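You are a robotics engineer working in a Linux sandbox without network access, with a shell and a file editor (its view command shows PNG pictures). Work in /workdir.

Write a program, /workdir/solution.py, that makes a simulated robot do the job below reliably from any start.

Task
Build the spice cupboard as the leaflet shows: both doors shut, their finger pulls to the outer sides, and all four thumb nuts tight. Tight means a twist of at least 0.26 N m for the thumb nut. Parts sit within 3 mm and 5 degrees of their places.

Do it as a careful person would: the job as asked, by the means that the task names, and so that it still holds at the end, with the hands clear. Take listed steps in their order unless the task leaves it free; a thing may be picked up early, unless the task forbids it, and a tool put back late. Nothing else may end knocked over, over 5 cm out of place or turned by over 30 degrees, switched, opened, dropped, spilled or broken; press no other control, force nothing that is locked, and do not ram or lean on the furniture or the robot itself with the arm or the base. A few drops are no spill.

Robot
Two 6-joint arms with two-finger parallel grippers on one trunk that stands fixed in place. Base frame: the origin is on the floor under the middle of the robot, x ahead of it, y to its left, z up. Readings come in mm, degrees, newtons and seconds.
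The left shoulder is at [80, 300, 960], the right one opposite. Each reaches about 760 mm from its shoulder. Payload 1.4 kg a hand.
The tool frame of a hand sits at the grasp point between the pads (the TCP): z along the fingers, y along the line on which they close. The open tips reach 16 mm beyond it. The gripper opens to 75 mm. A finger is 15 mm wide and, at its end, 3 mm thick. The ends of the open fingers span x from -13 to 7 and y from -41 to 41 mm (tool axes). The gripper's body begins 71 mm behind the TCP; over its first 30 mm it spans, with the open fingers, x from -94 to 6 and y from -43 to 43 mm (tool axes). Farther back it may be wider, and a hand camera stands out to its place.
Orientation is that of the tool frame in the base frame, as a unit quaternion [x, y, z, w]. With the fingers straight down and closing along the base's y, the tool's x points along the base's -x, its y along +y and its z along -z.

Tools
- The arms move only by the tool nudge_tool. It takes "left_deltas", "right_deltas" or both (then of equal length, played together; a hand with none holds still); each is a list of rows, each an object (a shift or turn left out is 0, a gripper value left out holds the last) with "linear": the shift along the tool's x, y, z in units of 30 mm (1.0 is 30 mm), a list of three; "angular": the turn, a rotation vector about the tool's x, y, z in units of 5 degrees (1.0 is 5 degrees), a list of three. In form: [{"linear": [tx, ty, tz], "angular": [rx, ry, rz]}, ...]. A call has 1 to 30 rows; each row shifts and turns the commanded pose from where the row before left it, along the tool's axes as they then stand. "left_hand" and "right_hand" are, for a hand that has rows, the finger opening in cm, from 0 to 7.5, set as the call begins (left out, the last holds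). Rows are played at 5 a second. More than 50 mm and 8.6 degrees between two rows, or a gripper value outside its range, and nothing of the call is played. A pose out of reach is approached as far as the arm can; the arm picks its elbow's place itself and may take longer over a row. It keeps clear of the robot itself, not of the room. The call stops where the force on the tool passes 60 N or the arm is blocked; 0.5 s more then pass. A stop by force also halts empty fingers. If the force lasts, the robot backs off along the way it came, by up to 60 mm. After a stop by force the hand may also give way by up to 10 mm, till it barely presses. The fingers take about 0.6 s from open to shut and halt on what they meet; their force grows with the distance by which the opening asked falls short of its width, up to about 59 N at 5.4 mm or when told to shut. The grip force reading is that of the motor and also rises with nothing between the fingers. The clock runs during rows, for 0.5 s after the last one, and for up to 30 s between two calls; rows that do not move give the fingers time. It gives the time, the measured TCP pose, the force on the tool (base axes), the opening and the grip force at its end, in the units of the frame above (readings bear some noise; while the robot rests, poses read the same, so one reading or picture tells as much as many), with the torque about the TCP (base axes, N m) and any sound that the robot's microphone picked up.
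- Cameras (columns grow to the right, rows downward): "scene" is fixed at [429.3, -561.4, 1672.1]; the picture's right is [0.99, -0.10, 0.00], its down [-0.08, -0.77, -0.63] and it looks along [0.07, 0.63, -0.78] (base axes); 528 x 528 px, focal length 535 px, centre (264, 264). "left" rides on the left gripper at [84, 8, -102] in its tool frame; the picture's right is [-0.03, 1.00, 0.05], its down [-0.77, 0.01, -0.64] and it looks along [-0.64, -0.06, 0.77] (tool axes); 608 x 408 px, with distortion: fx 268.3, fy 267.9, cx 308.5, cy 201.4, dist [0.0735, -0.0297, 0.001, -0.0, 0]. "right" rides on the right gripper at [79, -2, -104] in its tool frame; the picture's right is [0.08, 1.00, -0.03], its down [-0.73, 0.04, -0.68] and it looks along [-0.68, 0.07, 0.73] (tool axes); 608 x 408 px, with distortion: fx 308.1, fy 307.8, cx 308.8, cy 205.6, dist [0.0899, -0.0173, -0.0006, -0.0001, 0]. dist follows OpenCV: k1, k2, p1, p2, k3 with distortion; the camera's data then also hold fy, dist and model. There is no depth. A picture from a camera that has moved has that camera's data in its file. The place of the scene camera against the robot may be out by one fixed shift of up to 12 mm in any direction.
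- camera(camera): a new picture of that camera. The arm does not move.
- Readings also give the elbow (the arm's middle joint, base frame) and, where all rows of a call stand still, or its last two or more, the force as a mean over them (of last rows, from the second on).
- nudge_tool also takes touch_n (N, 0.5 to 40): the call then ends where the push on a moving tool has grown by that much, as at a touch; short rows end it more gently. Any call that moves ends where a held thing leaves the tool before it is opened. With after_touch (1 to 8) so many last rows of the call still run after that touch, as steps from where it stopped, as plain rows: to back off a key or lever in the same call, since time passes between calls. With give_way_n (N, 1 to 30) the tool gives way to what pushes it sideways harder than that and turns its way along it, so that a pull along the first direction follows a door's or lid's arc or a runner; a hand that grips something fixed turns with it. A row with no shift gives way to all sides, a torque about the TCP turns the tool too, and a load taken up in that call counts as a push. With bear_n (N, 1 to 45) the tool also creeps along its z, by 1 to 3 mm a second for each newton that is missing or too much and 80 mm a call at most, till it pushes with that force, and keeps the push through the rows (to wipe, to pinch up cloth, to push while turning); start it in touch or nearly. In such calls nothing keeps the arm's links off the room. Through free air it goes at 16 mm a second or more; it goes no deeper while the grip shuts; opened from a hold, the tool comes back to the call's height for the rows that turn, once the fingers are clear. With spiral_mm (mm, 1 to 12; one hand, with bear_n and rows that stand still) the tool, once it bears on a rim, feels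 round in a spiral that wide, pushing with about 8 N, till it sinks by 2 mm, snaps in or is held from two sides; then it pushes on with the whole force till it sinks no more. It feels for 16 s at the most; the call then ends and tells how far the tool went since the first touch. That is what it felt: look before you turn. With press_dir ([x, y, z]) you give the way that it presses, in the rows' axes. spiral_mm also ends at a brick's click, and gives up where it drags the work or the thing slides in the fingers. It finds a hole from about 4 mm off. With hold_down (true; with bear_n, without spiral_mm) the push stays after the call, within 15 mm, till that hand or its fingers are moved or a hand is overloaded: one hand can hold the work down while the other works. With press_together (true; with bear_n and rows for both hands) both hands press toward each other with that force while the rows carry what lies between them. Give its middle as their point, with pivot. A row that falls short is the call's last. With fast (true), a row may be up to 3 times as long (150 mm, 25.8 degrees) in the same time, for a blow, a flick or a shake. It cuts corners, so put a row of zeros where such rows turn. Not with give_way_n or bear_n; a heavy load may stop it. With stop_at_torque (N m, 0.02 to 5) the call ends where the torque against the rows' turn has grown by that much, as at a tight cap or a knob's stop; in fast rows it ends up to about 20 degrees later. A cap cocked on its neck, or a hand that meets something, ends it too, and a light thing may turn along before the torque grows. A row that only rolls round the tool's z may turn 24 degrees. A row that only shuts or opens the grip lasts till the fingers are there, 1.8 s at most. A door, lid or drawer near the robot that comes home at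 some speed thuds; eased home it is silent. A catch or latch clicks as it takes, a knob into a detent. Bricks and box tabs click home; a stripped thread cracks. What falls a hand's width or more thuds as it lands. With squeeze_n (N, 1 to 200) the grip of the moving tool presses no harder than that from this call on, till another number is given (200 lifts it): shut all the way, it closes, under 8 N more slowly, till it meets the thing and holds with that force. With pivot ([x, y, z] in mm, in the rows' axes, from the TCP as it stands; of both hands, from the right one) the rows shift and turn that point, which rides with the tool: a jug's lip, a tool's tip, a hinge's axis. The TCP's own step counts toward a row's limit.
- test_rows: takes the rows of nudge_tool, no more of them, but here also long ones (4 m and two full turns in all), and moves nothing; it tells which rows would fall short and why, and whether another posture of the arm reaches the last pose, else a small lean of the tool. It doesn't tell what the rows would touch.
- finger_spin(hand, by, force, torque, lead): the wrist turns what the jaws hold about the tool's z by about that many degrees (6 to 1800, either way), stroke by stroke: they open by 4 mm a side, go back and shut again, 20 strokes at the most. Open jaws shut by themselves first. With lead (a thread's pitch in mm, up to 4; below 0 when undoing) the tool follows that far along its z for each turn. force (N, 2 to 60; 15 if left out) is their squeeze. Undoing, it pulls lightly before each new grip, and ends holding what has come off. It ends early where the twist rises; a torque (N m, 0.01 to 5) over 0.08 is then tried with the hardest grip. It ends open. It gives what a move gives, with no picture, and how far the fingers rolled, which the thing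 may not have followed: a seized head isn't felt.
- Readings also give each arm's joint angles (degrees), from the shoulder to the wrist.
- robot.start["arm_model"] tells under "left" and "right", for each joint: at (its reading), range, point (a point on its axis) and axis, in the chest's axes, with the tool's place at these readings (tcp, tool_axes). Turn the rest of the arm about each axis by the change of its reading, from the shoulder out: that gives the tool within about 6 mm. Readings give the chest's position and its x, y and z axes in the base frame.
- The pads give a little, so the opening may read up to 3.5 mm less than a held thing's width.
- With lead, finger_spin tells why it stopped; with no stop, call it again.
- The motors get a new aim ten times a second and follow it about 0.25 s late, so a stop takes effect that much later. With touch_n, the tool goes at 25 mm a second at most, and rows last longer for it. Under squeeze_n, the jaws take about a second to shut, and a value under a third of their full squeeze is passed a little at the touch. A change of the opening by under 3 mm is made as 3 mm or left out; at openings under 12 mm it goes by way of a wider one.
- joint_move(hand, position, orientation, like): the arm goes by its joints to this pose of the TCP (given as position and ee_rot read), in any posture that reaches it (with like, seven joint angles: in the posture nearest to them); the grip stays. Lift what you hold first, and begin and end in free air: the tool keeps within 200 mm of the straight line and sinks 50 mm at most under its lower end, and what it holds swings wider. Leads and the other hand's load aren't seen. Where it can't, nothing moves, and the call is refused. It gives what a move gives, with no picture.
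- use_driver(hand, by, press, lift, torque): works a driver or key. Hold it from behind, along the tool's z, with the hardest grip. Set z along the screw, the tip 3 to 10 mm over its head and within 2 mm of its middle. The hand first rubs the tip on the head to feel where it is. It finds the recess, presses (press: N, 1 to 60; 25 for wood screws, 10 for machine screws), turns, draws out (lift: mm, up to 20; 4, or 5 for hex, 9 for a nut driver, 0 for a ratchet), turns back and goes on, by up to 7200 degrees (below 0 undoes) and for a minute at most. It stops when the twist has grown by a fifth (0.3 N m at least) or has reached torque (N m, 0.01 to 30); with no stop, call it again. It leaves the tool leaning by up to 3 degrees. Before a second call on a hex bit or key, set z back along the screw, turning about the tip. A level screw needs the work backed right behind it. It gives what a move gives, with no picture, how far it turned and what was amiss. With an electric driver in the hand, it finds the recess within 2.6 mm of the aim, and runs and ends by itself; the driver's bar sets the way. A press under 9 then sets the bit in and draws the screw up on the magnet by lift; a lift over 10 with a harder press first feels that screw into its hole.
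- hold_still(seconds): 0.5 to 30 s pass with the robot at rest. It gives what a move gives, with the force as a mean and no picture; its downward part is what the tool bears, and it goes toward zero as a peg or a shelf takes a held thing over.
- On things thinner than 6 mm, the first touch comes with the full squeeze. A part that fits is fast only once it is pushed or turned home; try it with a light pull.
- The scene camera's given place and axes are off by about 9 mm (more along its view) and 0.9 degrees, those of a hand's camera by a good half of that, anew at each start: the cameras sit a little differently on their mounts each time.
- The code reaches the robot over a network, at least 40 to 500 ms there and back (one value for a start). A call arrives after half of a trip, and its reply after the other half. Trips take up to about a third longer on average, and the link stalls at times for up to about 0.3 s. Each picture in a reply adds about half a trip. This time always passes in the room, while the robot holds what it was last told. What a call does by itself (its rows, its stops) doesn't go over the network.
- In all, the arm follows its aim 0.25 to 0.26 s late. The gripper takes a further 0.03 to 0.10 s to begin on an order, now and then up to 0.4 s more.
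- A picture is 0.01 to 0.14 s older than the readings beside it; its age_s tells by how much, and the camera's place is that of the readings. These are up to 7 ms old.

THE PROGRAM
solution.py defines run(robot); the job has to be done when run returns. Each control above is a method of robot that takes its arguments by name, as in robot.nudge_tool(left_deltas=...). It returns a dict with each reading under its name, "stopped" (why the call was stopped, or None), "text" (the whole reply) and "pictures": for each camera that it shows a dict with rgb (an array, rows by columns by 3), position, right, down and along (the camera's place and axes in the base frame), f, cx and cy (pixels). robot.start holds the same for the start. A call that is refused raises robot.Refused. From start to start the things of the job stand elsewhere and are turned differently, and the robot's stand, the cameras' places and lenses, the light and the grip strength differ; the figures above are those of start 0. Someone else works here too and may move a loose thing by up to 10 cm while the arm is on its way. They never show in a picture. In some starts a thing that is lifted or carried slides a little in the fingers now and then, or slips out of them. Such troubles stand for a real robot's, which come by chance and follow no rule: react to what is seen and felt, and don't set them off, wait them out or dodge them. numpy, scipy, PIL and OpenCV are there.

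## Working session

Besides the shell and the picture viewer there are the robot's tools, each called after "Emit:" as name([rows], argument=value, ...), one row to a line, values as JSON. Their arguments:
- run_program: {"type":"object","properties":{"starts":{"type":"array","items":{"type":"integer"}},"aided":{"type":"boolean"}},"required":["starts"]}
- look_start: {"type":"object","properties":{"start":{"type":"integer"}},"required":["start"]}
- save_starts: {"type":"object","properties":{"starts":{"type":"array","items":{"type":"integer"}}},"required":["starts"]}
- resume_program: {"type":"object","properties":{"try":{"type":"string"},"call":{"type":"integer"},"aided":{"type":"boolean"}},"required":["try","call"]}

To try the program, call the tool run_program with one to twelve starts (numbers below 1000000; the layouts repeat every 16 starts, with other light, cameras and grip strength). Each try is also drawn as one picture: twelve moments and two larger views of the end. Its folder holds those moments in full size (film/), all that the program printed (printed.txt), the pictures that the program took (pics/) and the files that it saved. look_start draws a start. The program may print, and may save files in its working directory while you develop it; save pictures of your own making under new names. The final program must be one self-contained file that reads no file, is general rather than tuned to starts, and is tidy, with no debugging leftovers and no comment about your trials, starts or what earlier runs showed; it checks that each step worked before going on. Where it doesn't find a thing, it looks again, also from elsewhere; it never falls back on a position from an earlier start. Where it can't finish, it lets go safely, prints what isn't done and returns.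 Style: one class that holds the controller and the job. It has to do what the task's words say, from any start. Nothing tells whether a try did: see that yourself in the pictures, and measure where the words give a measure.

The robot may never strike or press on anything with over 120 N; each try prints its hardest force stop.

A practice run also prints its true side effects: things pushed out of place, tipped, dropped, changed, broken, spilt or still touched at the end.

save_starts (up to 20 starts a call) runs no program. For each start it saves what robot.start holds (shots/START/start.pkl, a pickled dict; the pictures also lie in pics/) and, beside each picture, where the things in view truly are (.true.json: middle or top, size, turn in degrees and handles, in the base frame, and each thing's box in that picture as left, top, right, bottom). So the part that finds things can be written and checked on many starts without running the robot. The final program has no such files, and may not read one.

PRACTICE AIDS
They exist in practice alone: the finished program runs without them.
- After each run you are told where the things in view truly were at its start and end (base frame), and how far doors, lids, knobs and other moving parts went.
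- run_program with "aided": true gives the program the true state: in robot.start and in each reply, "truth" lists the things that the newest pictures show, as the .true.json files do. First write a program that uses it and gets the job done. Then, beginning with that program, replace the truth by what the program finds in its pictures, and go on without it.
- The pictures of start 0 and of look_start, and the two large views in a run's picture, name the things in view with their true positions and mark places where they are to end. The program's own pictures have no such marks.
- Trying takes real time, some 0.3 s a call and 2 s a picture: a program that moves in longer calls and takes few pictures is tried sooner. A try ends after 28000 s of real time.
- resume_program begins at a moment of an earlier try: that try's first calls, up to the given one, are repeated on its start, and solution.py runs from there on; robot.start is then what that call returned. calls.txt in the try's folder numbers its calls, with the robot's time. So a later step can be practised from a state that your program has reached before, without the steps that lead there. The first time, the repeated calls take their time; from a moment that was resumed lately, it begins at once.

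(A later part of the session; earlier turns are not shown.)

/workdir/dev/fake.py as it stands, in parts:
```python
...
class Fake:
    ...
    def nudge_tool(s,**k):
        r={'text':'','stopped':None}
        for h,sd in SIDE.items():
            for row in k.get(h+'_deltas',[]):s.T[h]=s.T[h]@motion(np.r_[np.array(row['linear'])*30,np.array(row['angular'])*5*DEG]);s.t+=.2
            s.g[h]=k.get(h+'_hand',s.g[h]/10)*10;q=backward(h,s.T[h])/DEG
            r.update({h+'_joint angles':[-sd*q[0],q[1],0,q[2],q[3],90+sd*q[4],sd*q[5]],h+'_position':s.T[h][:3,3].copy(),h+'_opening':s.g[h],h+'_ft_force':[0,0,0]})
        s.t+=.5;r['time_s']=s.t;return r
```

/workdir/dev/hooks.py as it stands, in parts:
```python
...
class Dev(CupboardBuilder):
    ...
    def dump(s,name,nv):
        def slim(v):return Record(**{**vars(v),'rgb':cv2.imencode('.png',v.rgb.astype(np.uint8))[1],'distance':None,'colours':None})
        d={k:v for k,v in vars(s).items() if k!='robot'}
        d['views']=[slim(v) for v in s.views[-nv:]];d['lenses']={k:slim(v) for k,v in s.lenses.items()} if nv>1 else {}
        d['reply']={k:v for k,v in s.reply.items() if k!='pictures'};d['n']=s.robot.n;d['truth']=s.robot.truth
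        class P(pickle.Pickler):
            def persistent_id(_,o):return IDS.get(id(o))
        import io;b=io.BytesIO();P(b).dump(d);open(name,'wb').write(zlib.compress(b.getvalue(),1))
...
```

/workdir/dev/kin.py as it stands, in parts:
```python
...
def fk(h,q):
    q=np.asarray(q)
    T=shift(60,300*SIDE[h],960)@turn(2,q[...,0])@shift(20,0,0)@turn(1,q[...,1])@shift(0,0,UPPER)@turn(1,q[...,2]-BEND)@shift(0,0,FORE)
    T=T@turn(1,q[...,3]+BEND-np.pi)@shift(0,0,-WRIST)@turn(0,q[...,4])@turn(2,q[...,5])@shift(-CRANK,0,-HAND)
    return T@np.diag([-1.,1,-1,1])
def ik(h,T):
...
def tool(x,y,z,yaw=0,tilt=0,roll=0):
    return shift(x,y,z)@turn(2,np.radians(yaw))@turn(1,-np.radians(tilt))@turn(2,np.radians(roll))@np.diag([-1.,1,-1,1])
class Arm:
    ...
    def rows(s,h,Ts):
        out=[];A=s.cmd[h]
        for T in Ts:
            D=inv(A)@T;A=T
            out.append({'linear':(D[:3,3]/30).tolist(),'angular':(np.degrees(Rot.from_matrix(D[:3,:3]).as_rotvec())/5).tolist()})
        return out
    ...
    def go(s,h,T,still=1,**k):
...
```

```bash
cd /workdir; sed -n '/CHECKPOINT survey/,$p' runs/012_start62/log.txt | cut -c1-170 | head -60
```

```text
[39 53s cpu37] CHECKPOINT survey
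[39 53s cpu37] PLAN post left 0.30973380975755044 46 0.0 0.0 0.0
[41 88s cpu37] look left post 1.00/209 0.86/5592 0.91/1171
[43 90s cpu37] settle [-10.4   0.   15.1] [-0.4 -2.7  0.9] -> 1.19
[44 90s cpu37] look left post 1.00/209 0.83/5854 0.84/1180
[49 96s cpu37] settle [-20.4  -3.3  39.6] [-0.4  0.9 -0.9] [ 2.1 -1.1  2.9] [-2.   1.  -3.9] [ 0.9 -0.1  1.1] -> 0.80
[50 96s cpu38] look left post 1.00/209 0.77/5638 0.86/1677
[55 102s cpu38] settle [ 0.2  1.7 -1. ] [ 0.7 -0.8  1.8] [-0.9  0.2 -3. ] [-0.6  0.5 -3.1] [ 0.6 -0.8  1.5] -> 0.99
[56 103s cpu38] gripped 22.6 23.48993725779633 [ 0.44  0.    1.38  0.    0.   -0.  ]
[58 105s cpu38] look left post 0.78/5517 0.87/1307
[60 109s cpu38] look left post 0.91/750 0.86/1313
[61 110s cpu38] settle [-0.5 -0.1 16.3] -> 1.26
[63 117s cpu39] look right post 0.96/212 0.87/3342 0.96/985
[63 117s cpu39] watch [0.63 0.41 0.25] [0.19 0.4  0.12] moved [-0.29 -0.25 -0.5 ] [-0.24 -0.27 -0.5 ]
[65 121s cpu39] look right post 1.00/213 0.93/464 0.80/1066
[65 121s cpu39] watch [0.19 0.4  0.12] [0.18 0.21 0.12] moved [0.06 0.68 0.11] [0.06 0.63 0.11]
[65 121s cpu39] CHECKPOINT over
[70 126s cpu39] settle [-0.1  0.7  3.1] [ 0.3 -0.7 -0.4] [ 1.4 -1.7  3.2] [-0.8  0.5 -0.3] [-0.8  0.1 -2.6] -> 2.49
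[71 126s cpu39] look left post 0.91/873 0.77/1580
[72 126s cpu39] look right post 0.96/213 0.96/464 0.82/1002
[72 126s cpu39] settle -> 3.24
[77 132s cpu40] settle [ 2.  -1.3  3.5] [-1.1  0.2 -1.6] [ 0.7 -0.5  1.1] [ 1.1 -1.8  1.9] [-1.  -0.  -3.5] -> 1.19
[78 132s cpu40] look left post 0.90/891 0.86/1580
[79 132s cpu40] look right post 1.00/213 0.96/464 0.79/1059
[79 132s cpu40] settle -> 0.33
[80 135s cpu40] REPORT post [ -0.16   0.47 150.21   0.08   0.12   0.08] F [2.2, 0.1, 1.0] open 22.6
[81 140s cpu40] REPORT post [-0.37  0.39  0.14 -0.08  0.13  0.11] F [-0.1, -0.9, -0.1] open 22.6
[84 144s cpu40] look right post 1.00/213 0.75/344 0.73/957
[84 144s cpu40] REPORT post [-0.03  0.47  0.39  0.11  0.3   0.  ] F [0.9, 1.5, -0.1] open 30.7
[84 144s cpu40] CHECKPOINT done
[84 144s cpu40] PLAN post left 1.009866391363869 44 0.0 0.0 0.0
[87 155s cpu40] look left post 1.00/209 0.85/4501 0.94/1422
[89 157s cpu40] settle [-11.2   1.   11.8] [-2.2 -2.1 -0.1] -> 1.00
[90 157s cpu41] look left post 1.00/209 0.83/4508 0.87/1172
[95 164s cpu41] settle [-33.7  -5.6  29. ] [1.3 0.6 0.9] [ 1.2 -0.8 -0.2] [-0.3  1.4 -2.1] [ 0.9 -0.9  3. ] -> 0.41
[96 164s cpu41] look left post 1.00/209 0.76/5028 0.78/1843
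[97 165s cpu41] settle [-0.2  1.8  0.6] -> 0.21
[98 166s cpu41] gripped 22.6 23.50735217837915 [-0.06 -0.    0.2  -0.    0.    0.  ]
[100 168s cpu41] look left post 0.82/5091 0.84/1251
[102 171s cpu41] look left post 0.00/0X 0.70/1454
[103 172s cpu41] settle [-0.3 -1.5 15.5] -> 0.58
[105 178s cpu42] look right post 0.81/213 0.86/4579 0.97/1141
[105 178s cpu42] watch [1.47 0.86 0.34] [0.24 0.68 0.12] moved [-2.03 -0.87  0.83] [-2.08 -0.82  0.83]
[107 182s cpu43] look right post 0.93/213 0.81/584 0.97/823
[107 182s cpu43] watch [0.24 0.68 0.12] [0.13 0.28 0.1 ] moved [-0.13  2.07 -0.02] [-0.12  1.97 -0.02]
[107 182s cpu43] CHECKPOINT over
[112 188s cpu43] settle [-2.   0.2  6.5] [-0.3 -0.4 -0.4] [ 1.  -0.4  4.1] [ 0.2 -1.5  1.1] [ 0.6  0.1 -0.9] -> 1.11
[113 188s cpu43] look left post 1.00/72 0.65/1426
[114 188s cpu43] look right post 0.88/213 0.81/583 0.96/859
[114 188s cpu43] settle -> 1.03
[119 193s cpu43] settle [ 0.3 -0.   1.6] [-0.3 -0.4  0.2] [-0.  -0.6 -1.7] [ 0.1  0.5 -0.7] [ 0.1 -0.6  1.7] -> 1.30
[120 193s cpu43] look left post 1.00/95 0.76/1631
[121 193s cpu43] look right post 0.88/213 0.81/575 0.96/863
[121 193s cpu43] settle -> 1.22
[126 199s cpu43] settle [ 0.2  0.3 -1.9] [-0.6 -0.6  1.5] [-0.4  0.7 -3.7] [ 1.5 -0.7  3.1] [ 1.4 -0.7  2.5] -> 3.68
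[127 199s cpu43] look left post 1.00/147 0.80/1633
[128 199s cpu44] look right post 0.96/213 0.82/575 0.97/880
[128 199s cpu44] settle -> 3.46
[133 204s cpu44] settle [-2.3  1.  -3.6] [ 1.5 -1.3  1.4] [-1.1  0.8 -1. ] [-0.1 -0.1  0.8] [ 0.5 -0.5  0.7] -> 3.36
[134 204s cpu44] look left post 1.00/143 0.80/1635
```

```bash
cd /workdir && cp solution.py dev/sol_job.py && cat > solution.py <<'E'
import sys;sys.path.insert(0,'/workdir/dev')
from kin import *
def run(robot):
    sys.stdout=open('log.txt','w',buffering=1)
    a=Arm(robot);rng=np.random.default_rng(1);L=[]
    T={'left':tool(540,170,1030,-15,40),'right':tool(430,-200,1010,15,5,-80)}
    for h in T:a.go(h,T[h])
    q0={h:ik(h,T[h]) for h in T}
    def play(ds,tag):
        k={}
        for h in T:
            Ts=[fk(h,q0[h]+np.radians(d)) for d in ds];k[h+'_deltas']=a.rows(h,Ts);a.cmd[h]=Ts[-1]
        r=robot.nudge_tool(**k);L.append((tag,np.array(ds),{k:v for k,v in r.items() if k not in('pictures','text')}))
    d=np.zeros(6);play([d],'rest')
    for i in range(70):
        d=np.clip(d+rng.normal(0,.25,6),-1.5,1.5);play([d],'rand')
        if i%5==0:play([d]*3,'rest')
    for s in(1,-1):
        for i in range(25):d=d+s*.05;play([d],'stair')
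    for amp,n in[(.6,6),(.6,12),(1,8),(.4,12),(.5,24)]:
      for i in range(8):
        d=rng.normal(0,.3,6);play([d+amp*(1-k/n)*(-1)**k*np.array([1,1,-1,1,1,1]) for k in range(n+1)],f'dith{amp}_{n}')
    for i in range(16):
        d=rng.normal(0,.3,6);play([d-x*np.array([1,1,-1,1,1,1]) for x in([1,1,.6,.3,.1,0] if i<8 else [1,1,0])],'ramp%d'%(i//8))
    pickle.dump((q0,L),open('steps.pkl','wb'))
E
sed -n '/CHECKPOINT survey/,$p' runs/012_start61/log.txt | grep -v -E 'settle|look' | cut -c1-170 | head -50
```

```text
[39 51s cpu34] CHECKPOINT survey
[39 51s cpu34] PLAN post left 1.300175602702254 23 0.0 0.0 0.0
[51 96s cpu35] gripped 22.4 23.065635109678865 [ 0.11  0.   -0.48 -0.   -0.    0.  ]
[60 111s cpu36] watch [0.56 1.33 0.35] [0.43 0.27 0.16] moved [0.11 9.16 1.04] [0.13 7.18 0.95]
[62 117s cpu37] watch [0.43 0.27 0.16] [0.14 0.2  0.12] moved [-0.68 -0.17  0.16] [-0.62 -0.19  0.16]
[62 117s cpu37] CHECKPOINT over
[91 140s cpu38] REPORT post [  0.69  -0.36 152.21   0.02  -0.65  -0.26] F [-0.9, 0.2, 0.0] open 22.2
[92 146s cpu38] REPORT post [ 1.93 -1.23  1.89  0.26 -0.52 -0.32] F [-0.4, 0.1, 0.6] open 22.2
[95 150s cpu38] REPORT post [ 0.53  0.07  0.28 -0.36  0.19  0.15] F [0.8, -0.3, -0.8] open 30.2
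[95 150s cpu38] CHECKPOINT done
[95 150s cpu38] PLAN post right 0.4471373453061301 44 0.0 0.0 0.0
[109 167s cpu39] gripped 22.4 23.056489370814592 [ 0.    0.    0.02 -0.    0.   -0.  ]
[117 179s cpu40] watch [1.42 0.93 0.37] [0.28 0.77 0.15] moved [-6.59  1.44 -0.19] [-5.78  1.43 -0.2 ]
[119 184s cpu41] watch [0.28 0.77 0.15] [0.15 0.21 0.12] moved [-1.58 -2.87 -0.62] [-1.5  -2.76 -0.63]
[119 184s cpu41] CHECKPOINT over
[148 208s cpu42] REPORT post [  4.21   2.78 154.58   0.61  -1.23   0.17] F [2.0, 0.7, 2.6] open 22.2
[149 214s cpu42] REPORT post [38.28 10.22 37.9   1.89 -7.58  0.09] F [1.2, 0.3, 4.0] open 22.2
[152 217s cpu42] REPORT post [-0.  0.  0.  0.  0.  0.] F [0.8, 0.2, 0.5] open 30.2
[152 217s cpu42] CHECKPOINT done
[152 217s cpu42] PLAN post left 1.355706442301226 3 0.0 0.0 0.0
[160 229s cpu43] gripped 22.2 23.045370556475866 [-0.14 -0.    0.76  0.   -0.   -0.  ]
[168 244s cpu44] watch [0.62 1.74 0.23] [0.51 0.63 0.21] moved [ 0.08  4.23 -0.21] [ 0.09  3.37 -0.23]
[170 246s cpu45] watch [0.51 0.63 0.21] [0.34 0.24 0.17] moved [ 0.29  2.26 -0.26] [ 0.27  2.27 -0.26]
[170 246s cpu45] CHECKPOINT over
[182 256s cpu45] REPORT post [ -0.63   0.46 146.66   0.05   0.12   0.03] F [0.8, 0.5, 0.1] open 22.1
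[183 262s cpu46] REPORT post [-11.28 -11.32  20.29  -3.06   2.    -0.34] F [-6.5, 5.1, 10.6] open 22.1
  ! 184 None ["left hand out of reach, approached as far as the arm can: row 1 (row 1: the arm can't take that pose from this posture; short by 0.0 mm and 4.0 degrees)"]
[186 265s cpu46] REPORT post [-0.  0. -0.  0.  0.  0.] F [-0.8, 0.6, -0.8] open 30.2
[186 265s cpu46] CHECKPOINT done
[186 265s cpu46] PLAN post right -0.04062521052903423 46 0.0 0.0 0.0
[194 275s cpu46] gripped 22.4 23.044545679253954 [-0.54 -0.   -0.26 -0.   -0.   -0.  ]
[205 289s cpu48] watch [1.01 0.61 0.26] [0.6  0.44 0.21] moved [-1.43 -0.67 -0.08] [-1.29 -0.66 -0.08]
[207 292s cpu48] watch [0.6  0.44 0.21] [0.51 0.4  0.19] moved [-0.3   0.    0.15] [-0.26 -0.01  0.15]
[207 292s cpu49] CHECKPOINT over
[236 315s cpu50] REPORT post [ -0.04  -0.46 145.6   -0.05   0.25   0.11] F [2.0, 1.4, 0.5] open 22.2
[237 321s cpu50] REPORT post [13.28  5.02  9.81  0.86 -2.27  0.15] F [2.4, 0.0, 4.8] open 22.2
[240 325s cpu50] REPORT post [-0. -0. -0.  0.  0.  0.] F [2.4, 0.5, 0.6] open 30.2
[240 325s cpu50] CHECKPOINT done
[240 325s cpu50] PLAN long plank left 1.919274321071634 45 0.0 0.0 37.435856756781035
[254 341s cpu51] gripped 8.8 9.603742668849375 [ 0.43  0.   -0.17 -0.   -0.   -0.  ]
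[261 352s cpu52] watch [0.58 0.64 0.24] [0.46 0.49 0.21] moved [-0.73 -0.29 -0.03] [-0.9  -0.29 -0.41]
[263 354s cpu53] watch [0.46 0.49 0.21] [0.41 0.43 0.19] moved [-0.04 -0.5   0.02] [-0.2 -0.5  0.2]
[263 354s cpu53] CHECKPOINT over
[292 378s cpu55] REPORT long plank [-32.44  15.72  91.72   3.32   6.94   0.57] F [-3.5, 0.1, 0.8] open 8.7
[293 382s cpu55] REPORT long plank [-41.99  13.02  27.17   2.34   7.86   1.53] F [2.0, -1.8, 9.8] open 8.7
[296 386s cpu55] REPORT long plank [-0. -0.  0.  0.  0.  0.] F [1.4, -4.5, -3.1] open 16.6
[296 386s cpu55] CHECKPOINT done
[296 386s cpu55] END
```

Emit:
run_program(starts=[62,48], aided=true)

```text
start 62: the program ran to its end; ended at 278 s after 193 calls; force stops 0; side effects: none; picture: runs/013_start62/film.png
truly, at the start (base frame, mm): double track middle [445.0, 610.0, 743.0], turned -77.0 degrees; short plank middle [242.0, 521.0, 773.0], turned -153.0 degrees; short plank middle [261.0, 484.0, 773.0], turned 26.0 degrees; short plank middle [279.0, 447.0, 773.0], turned -153.0 degrees; notched shelf middle [315.0, 158.0, 749.0], turned 109.0 degrees; short plank middle [298.0, 411.0, 773.0], turned -153.0 degrees; long plank middle [369.0, 504.0, 773.0], turned 121.0 degrees; long plank middle [406.0, 526.0, 773.0], turned 121.0 degrees; cabinet top middle [679.0, -56.0, 764.0], turned -164.0 degrees; sliding door middle [204.0, 597.0, 806.0], turned 27.0 degrees; sliding door middle [222.0, 560.0, 806.0], turned 27.0 degrees; corner post middle [467.0, -25.0, 810.0], turned 98.0 degrees; hanging rail middle [578.0, 625.0, 750.0], turned 79.0 degrees; corner post middle [475.0, -82.0, 810.0], turned 98.0 degrees; corner post middle [483.0, -138.0, 810.0], turned 98.0 degrees; corner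 post middle [491.0, -194.0, 810.0], turned 98.0 degrees
truly, at the end (base frame, mm): double track middle [445.0, 610.0, 743.0], turned -77.0 degrees; short plank middle [242.0, 521.0, 773.0], turned -153.0 degrees; short plank middle [261.0, 484.0, 773.0], turned 26.0 degrees; short plank middle [279.0, 447.0, 773.0], turned -153.0 degrees; notched shelf middle [315.0, 158.0, 749.0], turned 109.0 degrees; short plank middle [298.0, 411.0, 773.0], turned -153.0 degrees; long plank middle [369.0, 504.0, 773.0], turned 121.0 degrees; long plank middle [406.0, 526.0, 773.0], turned 121.0 degrees; cabinet top middle [679.0, -56.0, 764.0], turned -164.0 degrees; sliding door middle [204.0, 597.0, 806.0], turned 27.0 degrees; sliding door middle [222.0, 560.0, 806.0], turned 27.0 degrees; corner post middle [467.0, -25.0, 810.0], turned 98.0 degrees; hanging rail middle [578.0, 625.0, 750.0], turned 79.0 degrees; corner post middle [475.0, -82.0, 810.0], turned 98.0 degrees; corner post middle [483.0, -138.0, 810.0], turned 98.0 degrees; corner post middle [491.0, -194.0, 810.0], turned 98.0 degrees

start 48: the program ran to its end; ended at 295 s after 193 calls; force stops 0; side effects: none; picture: runs/013_start48/film.png
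truly, at the start (base frame, mm): double track middle [559.0, 469.0, 739.0], turned -82.0 degrees; short plank middle [344.0, 441.0, 769.0], turned -165.0 degrees; short plank middle [355.0, 402.0, 769.0], turned -165.0 degrees; short plank middle [366.0, 363.0, 769.0], turned -165.0 degrees; notched shelf middle [433.0, 91.0, 746.0], turned -72.0 degrees; short plank middle [376.0, 323.0, 769.0], turned -165.0 degrees; long plank middle [442.0, 456.0, 769.0], turned 91.0 degrees; long plank middle [485.0, 457.0, 769.0], turned 91.0 degrees; cabinet top middle [717.0, -167.0, 759.0], turned 10.0 degrees; sliding door middle [322.0, 523.0, 802.0], turned 15.0 degrees; sliding door middle [333.0, 484.0, 802.0], turned 15.0 degrees; corner post middle [485.0, -92.0, 806.0], turned 106.0 degrees; hanging rail middle [714.0, 530.0, 747.0], turned -132.0 degrees; corner post middle [501.0, -146.0, 806.0], turned 107.0 degrees; corner post middle [517.0, -200.0, 806.0], turned 106.0 degrees; corner post middle [532.0, -254.0, 806.0], turned 106.0 degrees
truly, at the end (base frame, mm): double track middle [559.0, 469.0, 739.0], turned -82.0 degrees; short plank middle [344.0, 441.0, 769.0], turned -165.0 degrees; short plank middle [355.0, 402.0, 769.0], turned -165.0 degrees; short plank middle [366.0, 363.0, 769.0], turned -165.0 degrees; notched shelf middle [433.0, 91.0, 746.0], turned -72.0 degrees; short plank middle [376.0, 323.0, 769.0], turned -165.0 degrees; long plank middle [442.0, 456.0, 769.0], turned 91.0 degrees; long plank middle [485.0, 457.0, 769.0], turned 91.0 degrees; cabinet top middle [717.0, -167.0, 759.0], turned 10.0 degrees; sliding door middle [322.0, 523.0, 802.0], turned 15.0 degrees; sliding door middle [333.0, 484.0, 802.0], turned 15.0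 degrees; corner post middle [485.0, -92.0, 806.0], turned 106.0 degrees; hanging rail middle [714.0, 530.0, 747.0], turned -132.0 degrees; corner post middle [501.0, -146.0, 806.0], turned 107.0 degrees; corner post middle [517.0, -200.0, 806.0], turned 106.0 degrees; corner post middle [532.0, -254.0, 806.0], turned 106.0 degrees
```

```bash
cd /workdir && ls && ls src dev runs | head -150 && wc -l src/*
```

```text
dev
lg.sh
pics
runs
shots
solution.py
src
start0
sv.py
t1.py
t10.py
t11.py
t12.py
t13.py
t14.py
t15.py
t16.py
t17.py
t18.py
t19.py
t2.py
t20.py
t21.py
t22.py
t23.py
t24.py
t3.py
t4.py
t5.py
t6.py
t7.py
t8.py
t9.py
v
dev:
__pycache__
built.py
crop.py
ed.py
fake.py
hooks.py
kin.py
mont.py
off.py
sol_job.py

runs:
002_start6
003_start6
004_start14
004_start21
004_start30
004_start5
005_start6
006_start4
007_start22
007_start38
007_start6
008_start48
008_start49
008_start50
008_start51
008_start52
008_start53
008_start54
008_start55
009_start56
009_start57
009_start58
009_start59
009_start60
009_start61
009_start62
009_start63
010_start48
010_start49
010_start50
010_start51
010_start52
010_start53
010_start54
010_start55
011_start48
011_start49
011_start53
011_start57
012_start61
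012_start62
013_start48
013_start62

src:
00_head.py
05_shapes.py
07_holds.py
10_state.py
20_vision.py
25_find.py
30_motion.py
40_plan.py
50_job.py
  138 src/00_head.py
  214 src/05_shapes.py
   55 src/07_holds.py
  173 src/10_state.py
  241 src/20_vision.py
  302 src/25_find.py
  185 src/30_motion.py
   78 src/40_plan.py
   89 src/50_job.py
 1475 total
```

```bash
cd /workdir && cat src/00_head* src/05_shapes* src/07_holds*
```

```text
"""Builds the spice cupboard with two soft arms.

All parts are tracked by matching the edges of their models to the pictures. One Kalman filter
holds their poses together with the errors of both arms and of all cameras. A planner picks hand,
grasp and, where needed, a place to set a part down in between. Lengths are in mm, angles in rad.
"""
import itertools
from types import SimpleNamespace as Record

import cv2
import numpy as np
from scipy.sparse.csgraph import dijkstra
from scipy.spatial import ConvexHull
from scipy.spatial.transform import Rotation

DEG = np.pi / 180
UP = np.array([0.0, 0.0, 1.0])
SIDE = {"left": 1.0, "right": -1.0}
OTHER = {"left": "right", "right": "left"}


# ---------------------------------------------------------------- rigid motions

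def turn(axis, angle):
    angle = np.asarray(angle, float)
    T = np.tile(np.eye(4), angle.shape + (1, 1))
    i, j = (axis + 1) % 3, (axis + 2) % 3
    T[..., i, i] = T[..., j, j] = np.cos(angle)
    T[..., j, i] = np.sin(angle)
    T[..., i, j] = -T[..., j, i]
    return T


def shift(x, y, z):
    x, y, z = np.broadcast_arrays(x, y, z)
    T = np.tile(np.eye(4), x.shape + (1, 1))
    T[..., 0, 3], T[..., 1, 3], T[..., 2, 3] = x, y, z
    return T


def inverse(T):
    out = np.array(T)
    out[..., :3, :3] = np.swapaxes(T[..., :3, :3], -1, -2)
    out[..., :3, 3:] = -out[..., :3, :3] @ T[..., :3, 3:]
    return out


def carry(T, points):
    """The points (n, 3) moved by one or many poses."""
    return np.asarray(points) @ np.swapaxes(T[..., :3, :3], -1, -2) + T[..., None, :3, 3]


def motion(six):
    """A pose from a shift and a rotation vector."""
    T = shift(*six[:3])
    T[:3, :3] = cv2.Rodrigues(np.array(six[3:], float))[0]
    return T


def six_of(T):
    return np.r_[T[:3, 3], Rotation.from_matrix(T[:3, :3]).as_rotvec()]


def twists(T):
    """Columns: the world twists of small shifts along and turns about a frame's axes."""
    R = T[:3, :3]
    x, y, z = T[:3, 3]
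    out = np.zeros((6, 6))
    out[:3, :3] = out[3:, 3:] = R
    out[:3, 3:] = np.array([[0, -z, y], [z, 0, -x], [-y, x, 0]]) @ R
    return out


def unit(v):
    return v / (np.linalg.norm(v, axis=-1, keepdims=True) + 1e-12)


def heading(T):
    return np.arctan2(T[1, 0] - T[0, 1], T[0, 0] + T[1, 1])


# ---------------------------------------------------------------- the arm

UPPER_ARM, FOREARM, ELBOW_BEND, WRIST, HAND, CRANK = 264.0, 252.24, 13.76 * DEG, 74.0, 166.3, 44.0
JOINT_LOW = np.array([-100, -65, 29, -84, -76, -114]) * DEG
JOINT_HIGH = np.array([100, 110, 160, 85, 76, 114]) * DEG
JOINT_SPARE = np.array([5, 5, 9, 4, 8, 5]) * DEG
SLACK = np.array([0.1, 0.2, 0.18, 0.12, 0.15, 0.15]) * DEG
LEVERS = np.array([500, 450, 350, 260, 200, 130])
FINGERS_DOWN = np.diag([-1.0, 1.0, -1.0, 1.0])
JOINT_AXES = (2, 1, 1, 1, 0, 2)


def shoulder(hand):
    return np.array([60.0, 300.0 * SIDE[hand], 960.0])


def links(hand, q):
    """The frames of the six joints and of the tool."""
    offsets = (shoulder(hand), (20, 0, 0), (0, 0, UPPER_ARM), (0, 0, FOREARM), (0, 0, -WRIST), (0, 0, 0))
    zeros = (0, 0, -ELBOW_BEND, ELBOW_BEND - np.pi, 0, 0)
    frames = [np.eye(4)]
    for j in range(6):
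        frames.append(frames[-1] @ shift(*offsets[j]) @ turn(JOINT_AXES[j], q[..., j] + zeros[j]))
    return np.array(frames[1:] + [frames[-1] @ shift(-CRANK, 0, -HAND) @ FINGERS_DOWN])


def forward(hand, q):
    return links(hand, np.asarray(q))[-1]


def backward(hand, T):
    """Joint angles for tool poses. Beyond reach the elbow comes out below its range."""
    z, x = T[..., :3, 2], T[..., :3, 0]
    w = T[..., :3, 3] - HAND * z - CRANK * x - shoulder(hand)
    swing = np.arctan2(w[..., 1], w[..., 0])
    c, s = np.cos(swing), np.sin(swing)
    aside = np.arcsin(np.clip(c * z[..., 1] - s * z[..., 0], -1, 1))
    pitch = np.arctan2(c * z[..., 0] + s * z[..., 1], -z[..., 2])
    out = np.hypot(w[..., 0], w[..., 1]) - 20 - WRIST * np.sin(pitch)
    up = w[..., 2] + WRIST * np.cos(pitch)
    cosine = (out ** 2 + up ** 2 - UPPER_ARM ** 2 - FOREARM ** 2) / (2 * UPPER_ARM * FOREARM)
    elbow = np.arccos(np.clip(cosine, -1, 1))
    lift = np.arctan2(out, up) - np.arctan2(FOREARM * np.sin(elbow), UPPER_ARM + FOREARM * np.cos(elbow))
    wrist = (turn(2, swing) @ turn(1, -pitch) @ turn(0, aside))[..., :3, :3]
    roll = np.arctan2(-(wrist[..., 1] * x).sum(-1), -(wrist[..., 0] * x).sum(-1))
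    elbow = elbow + ELBOW_BEND
    return np.stack([swing, lift, elbow, np.pi - pitch - lift - elbow, aside, roll], -1)


def joint_room(q):
    return np.minimum(q - JOINT_LOW, JOINT_HIGH - q).min(-1)


def joint_twists(frames):
    return np.stack([twists(T)[:, 3 + a] for T, a in zip(frames, JOINT_AXES)], 1)


# ---------------------------------------------------------------- shapes

PLANES = 8


def box(x, y, z):
    """A box from three ranges; a single number stands for a range about zero."""
    return np.array([sorted(r) if np.ndim(r) else (-r, r) for r in (x, y, z)], float).T


def box_planes(b):
    """A convex solid is a set of planes (normal, offset); inside, all of them give less than 0."""
    planes = np.c_[np.r_[-np.eye(3), np.eye(3)], np.r_[b[0], -b[1]]]
    return np.resize(planes, (PLANES, 4))


def box_corners(b):
    return np.array(list(itertools.product(*b.T)))


def block(b, pose):
    return box_planes(b) @ inverse(pose), carry(pose, box_corners(b))


def beads(b, radius, spacing):
    """Balls (middle, radius) that line a box from inside."""
    inset = np.minimum(radius, (b[1] - b[0]) / 2)
    low, high = b[0] + inset, b[1] - inset
    points = np.array(list(itertools.product(*map(np.linspace, low, high, 1 + np.ceil((high - low) / spacing).astype(int)))))
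    points = points[((points == low) | (points == high)).any(1)]
    return np.c_[points, np.full(len(points), radius)]


def hull_planes(points):
    return np.resize(np.unique(ConvexHull(points).equations.round(5), axis=0), (PLANES, 4))


def depth_in(solids, points):
    """How deep each point lies in any of the solids; outside, about minus its distance."""
    heights = solids[..., :3].astype(np.float32) @ points.T.astype(np.float32) + solids[..., 3:].astype(np.float32)
    return -heights.max(1).min(0)


def line(a, b, radius=0.0, step=6.0):
    """An edge as rows of middle, direction, half length and, for a cylinder's side, its radius."""
    a, b = np.array(a, float), np.array(b, float)
    length = np.linalg.norm(b - a)
    n = int(np.clip(round(length / step), 1, 8 + length / 20))
    middles = a + np.outer((np.arange(n) + 0.5) / n, b - a)
    return np.c_[middles, np.tile(np.r_[unit(b - a), length / n / 2, radius], (n, 1))]


def ring(centre, radius, axis=2):
    n = 8 if radius < 6 else 16
    T = shift(*centre) @ turn(axis, np.arange(n) * 2 * np.pi / n)
    out, along = T[:, :3, (axis + 1) % 3], T[:, :3, (axis + 2) % 3]
    return np.c_[T[:, :3, 3] + radius * out, along, np.full(n, radius * 2 / n), np.zeros(n)]


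def box_edges(b):
    for axis in range(3):
        for i, j in itertools.product((0, 1), repeat=2):
            ends = b.copy()
            ends[:, (axis + 1) % 3], ends[:, (axis + 2) % 3] = b[i, (axis + 1) % 3], b[j, (axis + 2) % 3]
            yield axis, line(*ends)


def creases(boxes):
    """The edges of a union of boxes."""
    boxes = np.array(boxes)
    for b in boxes:
        for axis, edge in box_edges(b):
            around = np.roll([[0, 1, 1], [0, 1, -1], [0, -1, -1], [0, -1, 1]], axis, 1)
            probes = (edge[:, None, :3] + 0.05 * around)[:, :, None]
            filled = ((probes > boxes[:, 0]) & (probes < boxes[:, 1])).all(-1).any(-1)
            if (filled.sum(1) % 2).any():
                yield edge[filled.sum(1) % 2 == 1]


def model(edges, solids, bulk, scaled=1.0, **more):
    """Edges for matching, solids that hide things, and coarser boxes to keep clear of."""
    bounds = np.array([np.min(bulk, (0, 1)), np.max(bulk, (0, 1))])
    return Record(edges=np.concatenate(edges), labels=np.repeat(np.arange(len(edges)), [len(e) for e in edges]),
                  solids=np.array(solids), bulk=np.array(bulk), bounds=bounds, middle=bounds.mean(0),
                  radius=np.linalg.norm(bounds[1] - bounds[0]) / 2, scaled=scaled, **more)


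def shape(boxes=(), cylinders=(), rings=(), bulk=None, colour=None, scaled=1.0):
    edges = list(creases(boxes)) + [ring(*r) for r in rings]
    solids = [box_planes(b) for b in boxes]
    for x, y, low, high, r in cylinders:
        edges += [line((x, y, low), (x, y, high), side * r) for side in (1, -1)] + [ring((x, y, high), r)]
        for angle in np.arange(4 if r > 6 else 1) * np.pi / 4:
            slab = box(0.92 * r, (0.38 if r > 6 else 0.92) * r, (low, high))
            solids.append(box_planes(slab) @ inverse(shift(x, y, 0) @ turn(2, angle)))
    return model(edges, solids, bulk or boxes, scaled, colour=colour)


def both(make):
    return [make(1), make(-1)]


def corners(make):
    return [make(a, b) for a in (1, -1) for b in (1, -1)]


# Each part is drawn as it sits in the cupboard (x to the back, y to the left), with its origin
# underneath. All sizes are scaled by one factor, which is measured.
ROD_X, ROD_Y, ROD_TOP = 50.0, 120.0, 161.5
BASE_TOP, SEAT, POST, PLANK, BOARD, NUT, DOOR = 26.0, 3.5, 137.6, 62.0, 10.0, 12.0, 130.35
RACK_FLOOR, RACK_TOP = 6.0, 22.0
SHAPES = {
    "base": shape(
        [box(68, 138, (-16, -SEAT)), box(68, 107.5, (-SEAT, 0))]
        + both(lambda b: box(68, (132.5 * b, 138 * b), (-SEAT, 0)))
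        + both(lambda b: box(37.5, (107.5 * b, 132.5 * b), (-SEAT, 0)))
        + corners(lambda a, b: box((62.5 * a, 68 * a), (107.5 * b, 132.5 * b), (-SEAT, 0))),
        corners(lambda a, b: (ROD_X * a, ROD_Y * b, -SEAT, ROD_TOP, 2.6)),
        bulk=[box(68, 138, (-BASE_TOP, 0)), box(86, 156, (-BASE_TOP, -6))]
        + corners(lambda a, b: box(3, 3, (0, ROD_TOP)) + (ROD_X * a, ROD_Y * b, 0))),
    "post": shape([box(7, 7, (0, POST))] + corners(lambda a, b: box((5.7 * a, 12 * a), (5.7 * b, 12 * b), (0, POST))),
                  rings=[((0, 0, POST), 3.5), ((0, 0, 0), 3.5)], bulk=[box(12, 12, (0, POST))]),
    "long plank": shape([box(5, 112.5, (0, PLANK))]),
    "short plank": shape([box(5, 42.5, (0, PLANK))]),
    "track": shape([box(8.3, 107.5, (0, 2)), box(0.6, 107.5, (2, 10))]
                   + both(lambda a: box((6 * a, 8.3 * a), 107.5, (2, 12)))
                   + both(lambda b: box(5, (107.5 * b, 112.5 * b), (0, 2))), bulk=[box(8.3, 107.5, (0, 12))]),
    "shelf": shape([box(37.5, 125, (0, BOARD)), box((37.5, 55), 107.5, (0, BOARD)),
                    box((-37.5, -32.5), 100, (BOARD, 26))], colour=("blue", (-35, 90, 23))),
    "door": shape([box(2, 58.75, (0, DOOR))], rings=both(lambda a: ((2 * a, 38, 65), 11, 0)),
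                  colour=("pink", (0, 50, DOOR - 5))),
    "top": shape([box(68, 138, (0, BOARD)), box((-67, -62), 80, (BOARD, 26))],
                 rings=corners(lambda a, b: ((ROD_X * a, ROD_Y * b, BOARD), 3.5)), colour=("blue", (-64.5, 70, 23))),
    "rail": shape([box(13.5, 134, (0, 2)), box((11.5, 13.5), 80, (2, 28))],
                  rings=both(lambda b: ((-0.5, ROD_Y * b, 2), 3.5))),
    "nut": shape(cylinders=[(0, 0, 0, NUT, 12.5)], rings=[((0, 0, NUT), 3), ((0, 0, 0), 12.5)],
                 bulk=[box(12, 12, (0, NUT))], colour=("dark", (6, 7, NUT))),
    "leaflet": shape([box((0, 1), 188, (0, 274))], bulk=[box((-4, 30), 198, (0, 284))], scaled=0.0),
    "plank rack": shape([box(35, 125, (0, RACK_TOP))]),
    "long rack": shape([box(42, 80, (0, RACK_TOP))]),
    "post rack": shape([box(60, 117.5, (0, RACK_TOP))]),
}
# What the slots of each rack are cut for, and how it stands there.
SLOTS = {
    "plank rack": [("short plank", shift(0, y, RACK_FLOOR) @ turn(2, np.pi / 2)) for y in (-105, -63, -21, 21)]
    + [("door", shift(0, y, RACK_FLOOR) @ turn(2, np.pi / 2) @ turn(1, 2.8 * DEG)) for y in (63, 105)],
    "long rack": [("long plank", shift(x, 0, RACK_FLOOR)) for x in (-22, 22)],
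    "post rack": [("post", shift(32.3, y, RACK_FLOOR)) for y in (-87, -29, 29, 87)],
}
# How many turns about the upright leave a thing the same.
SYMMETRY = {"post": 4, "long plank": 2, "short plank": 2, "track": 2, "long rack": 2, "nut": 24}


def filled_rack(kind):
    """One model of a rack with all that stands in it."""
    edges, solids = [SHAPES[kind].edges], [SHAPES[kind].solids]
    for part, T in SLOTS[kind]:
        form = SHAPES[part]
        moved = np.c_[carry(T, form.edges[:, :3]), form.edges[:, 3:6] @ T[:3, :3].T, form.edges[:, 6:]]
        edges += [moved[form.labels == label] for label in np.unique(form.labels)]
        solids.append(form.solids @ inverse(T))
    return model(edges, np.concatenate(solids), SHAPES[kind].bulk, colour=None)


SHAPES.update({"full " + kind: filled_rack(kind) for kind in SLOTS})

# The gripper in the tool frame. A finger is drawn with its pad at y = 0 and its back toward +y.
FINGER = np.array([(7, 0, 16), (-8, 0, 16), (7, 3, 16), (-8, 3, 16),
                   (7, 0, -62), (-80, 0, -62), (7, 28, -62), (-80, 28, -62)], float)
FINGER_PLANES = hull_planes(FINGER)
FINGER_EDGES = np.array([[(6, 3.15, 13), (6, 7.4, -11)], [(6, 10.15, -18), (6, 20.2, -42)], [(6, 0.6, 15), (6, 2, 15)]])
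for side_name, side in SIDE.items():
    SHAPES[side_name + " finger"] = model([line(*ends, step=4.0) for ends in FINGER_EDGES * (1, side, 1)],
                                          [], [box(6, 3, 16)], scaled=0.0)


def finger_beads():
    """Points on a finger, each with the distance that it is to keep from things."""
    rows = []
    for z in (16, 11, 5, -2, -10, -18, -26, -34, -42, -50, -60):
        back = np.interp(-z, (-16, -8, 28, 42, 50, 60), (-8, -13, -44, -62, -85, -94))
        thick = np.interp(-z, (-16, 11, 18, 50, 60), (2.8, 7.4, 10.2, 23.5, 27))
        for x in np.linspace(6.5, back, 2 + int(-back / (9 if z > -30 else 13))):
            rows += [(x, 0, z, 1.2), (x, thick, z, 1.2 + (16 - z) / 25)]
        if thick > 12:
            rows += [(x, thick / 2, z, 3) for x in (6.5, back)]
    return np.array(rows)


FINGER_BEADS = finger_beads()
PALM = box((-95, 8), 44, (-98, -57))
CAMERA_BOX = box(21, 21, (-32, 2))
HAND_BOXES = [PALM, box((-76, -12), 32, (-200, -98)), box((-12, 80), 12, (-134, -114))]
ARM_BOXES = [(1, box(38, 38, (-40, 300))), (2, box((-75, 30), 38, (-30, 280))), (3, box((-30, 85), 35, (-105, 30)))]
CAMERA_BEADS = beads(CAMERA_BOX, 5, 14) + (0, 0, 0, 4)
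HAND_BEADS = np.concatenate([beads(b, r, s) for b, r, s in zip(HAND_BOXES, (6, 16, 10), (16, 30, 16))]) + (0, 0, 0, 4)
ARM_BEADS = [(j, beads(b, 20, 45) + (0, 0, 0, 6)) for j, b in ARM_BOXES[1:]]
TRUNK = ([box((-200, 170), 435, (840, 897)), box((-200, 100), 150, (0, 860)), box(55, 55, (860, 1400))]
         + both(lambda b: box((10, 115), (250 * b, 350 * b), (890, 1000))))
BENCH_GUESS = 730.0
SAG = np.array([0, 0.45, 0.25, 0.4, 0.5, 0]) * DEG
PLAY = np.array([0.11, 0, 0, 0.04, 0.04, 0.05]) * DEG
WOBBLE = np.array([0.06, 0.05, 0.05, 0.1, 0.1, 0.1]) * DEG
DIRECTIONS = 12
CELL = 2.5
FOUND = 0.58
AJAR = 6.0
WHOLE_BENCH = (-300, 340), 620
REGIONS = {"nut": ((-280, 50), (-520, -120))}
RESTING = {"flat": (0, (2, 4, 0.7, 0.3, 0.3, 1.5)), "top": (18, (5, 5, 6, 3, 3, 3)), "nut": (RACK_TOP, (1.5, 1.5, 0.7, 0.3, 0.3, 0))}
SURVEY_SPOTS = {"left": [(0, 0), (0, 0), (0, 60), (-150, 60), (-130, 330), (-50, 450), (110, 430), (110, 270)],
                "right": [(0, 0), (0, 0), (0, -60), (-150, -30), (-110, -300), (60, -370), (60, -250)]}
RACK_PLAY = {"post": (0.7, 0.7, 0.4, 0.5, 0.5, 2), "door": (0.7, 2, 0.4, 0.2, 2, 1),
             "short plank": (0.7, 2, 0.4, 0.2, 0.7, 0.7), "long plank": (0.7, 2, 0.4, 0.2, 0.7, 0.7)}


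# ---------------------------------------------------------------- how parts are held and where they go

def spread(limit, step):
    return np.arange(-limit, limit + 1, step)


def hold(edge, depth, width, offsets=(0,), tilts=spread(50, 10), past=0.0):
    """Pinches over an edge that runs along y: at several offsets along it and tilts in its plane."""
    pinch = np.array([[0, 1, 0, 0], [1, 0, 0, 0], [0, 0, -1, 8.5 - past], [0, 0, 0, 1.0]])
    return [Record(edge=edge @ turn(2, side) @ shift(0, offset, 0), width=width, depth=depth,
                   corner=7.5 * (np.cos(tilt) + abs(np.sin(tilt))), tool=turn(0, tilt) @ pinch,
                   cost=(offset / 60) ** 2 + tilt ** 2)
            for side in (0, np.pi) for offset in offsets for tilt in np.multiply(tilts, DEG)]


HOLDS = {
    "post": [g for depth in (26, 50) for g in hold(shift(0, 0, POST), depth, 24, tilts=np.r_[-90:-20:10, 30:60:10], past=8.5)],
    "long plank": hold(shift(0, 0, PLANK), 24, 10, spread(90, 30)),
    "short plank": hold(shift(0, 0, PLANK), 16, 10, spread(24, 12)),
    "track": hold(shift(0, 0, 12), 9.5, 16.6, spread(80, 20)),
    "shelf": hold(shift(-35, 0, 26), 13, 5, spread(80, 20)),
    "door": hold(shift(0, 0, DOOR), 22, 4, spread(36, 18)),
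    "top": hold(shift(-64.5, 0, 26), 13, 5, spread(66, 22)),
    "rail": hold(shift(12.5, 0, 28), 20, 2, spread(66, 22)),
    "nut": hold(shift(0, 0, NUT), 9.5, 25),
}
PICK_LEANS = {"track": 24, "rail": 36, "top": 30, "shelf": 18}
POST_TOP = POST - SEAT
# The height at which a part begins to engage, how far it may lean then, how far it may slide home
# by itself, and the points that have to be in place.
FITS = {
    "post": Record(entry=ROD_TOP, lean=0, slide=0, points=[(0, 0, 0), (0, 0, 25)]),
    "long plank": Record(entry=POST_TOP, lean=24, slide=POST_TOP - 4, points=both(lambda b: (0, 112 * b, 0))),
    "short plank": Record(entry=POST_TOP, lean=24, slide=POST_TOP - 4, points=both(lambda b: (0, 42 * b, 0))),
    "track": Record(entry=POST_TOP, lean=42, slide=0, points=both(lambda b: (0, 112 * b, 0))),
    "shelf": Record(entry=POST_TOP, lean=30, slide=0, points=both(lambda b: (0, 120 * b, 0))),
    "door": Record(entry=12, lean=6, slide=0, points=both(lambda b: (0, 58 * b, 0))),
    "top": Record(entry=ROD_TOP, lean=6, slide=20, points=corners(lambda a, b: (ROD_X * a, ROD_Y * b, 0))),
    "rail": Record(entry=ROD_TOP, lean=24, slide=10, points=both(lambda b: (0, ROD_Y * b, 0))),
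    "nut": Record(entry=ROD_TOP, lean=0, slide=0, points=[(0, 0, 0)]),
}


def walls(z):
    return [("long plank", shift(ROD_X, 0, z))] + both(lambda b: ("short plank", shift(0, -ROD_Y * b, z) @ turn(2, np.pi / 2)))


STEPS = (corners(lambda a, b: ("post", shift(ROD_X * a, ROD_Y * b, -SEAT)))
         + walls(0) + [("track", shift(-ROD_X, 0, 0)), ("shelf", shift(0, 0, PLANK))] + walls(PLANK + BOARD)
         + both(lambda b: ("door", shift(3.3 * b - ROD_X, 54 * b, 2) @ turn(2, np.pi * (b < 0))))
         + [("top", shift(0, 0, POST_TOP)), ("rail", shift(ROD_X + 0.5, 0, POST_TOP + BOARD))]
         + corners(lambda a, b: ("nut", shift(ROD_X * a, ROD_Y * b, POST_TOP + BOARD + 1 + a))))
SLIP = (1.5, 0.1, 2, 0.2, 2.5, 0.2)
```

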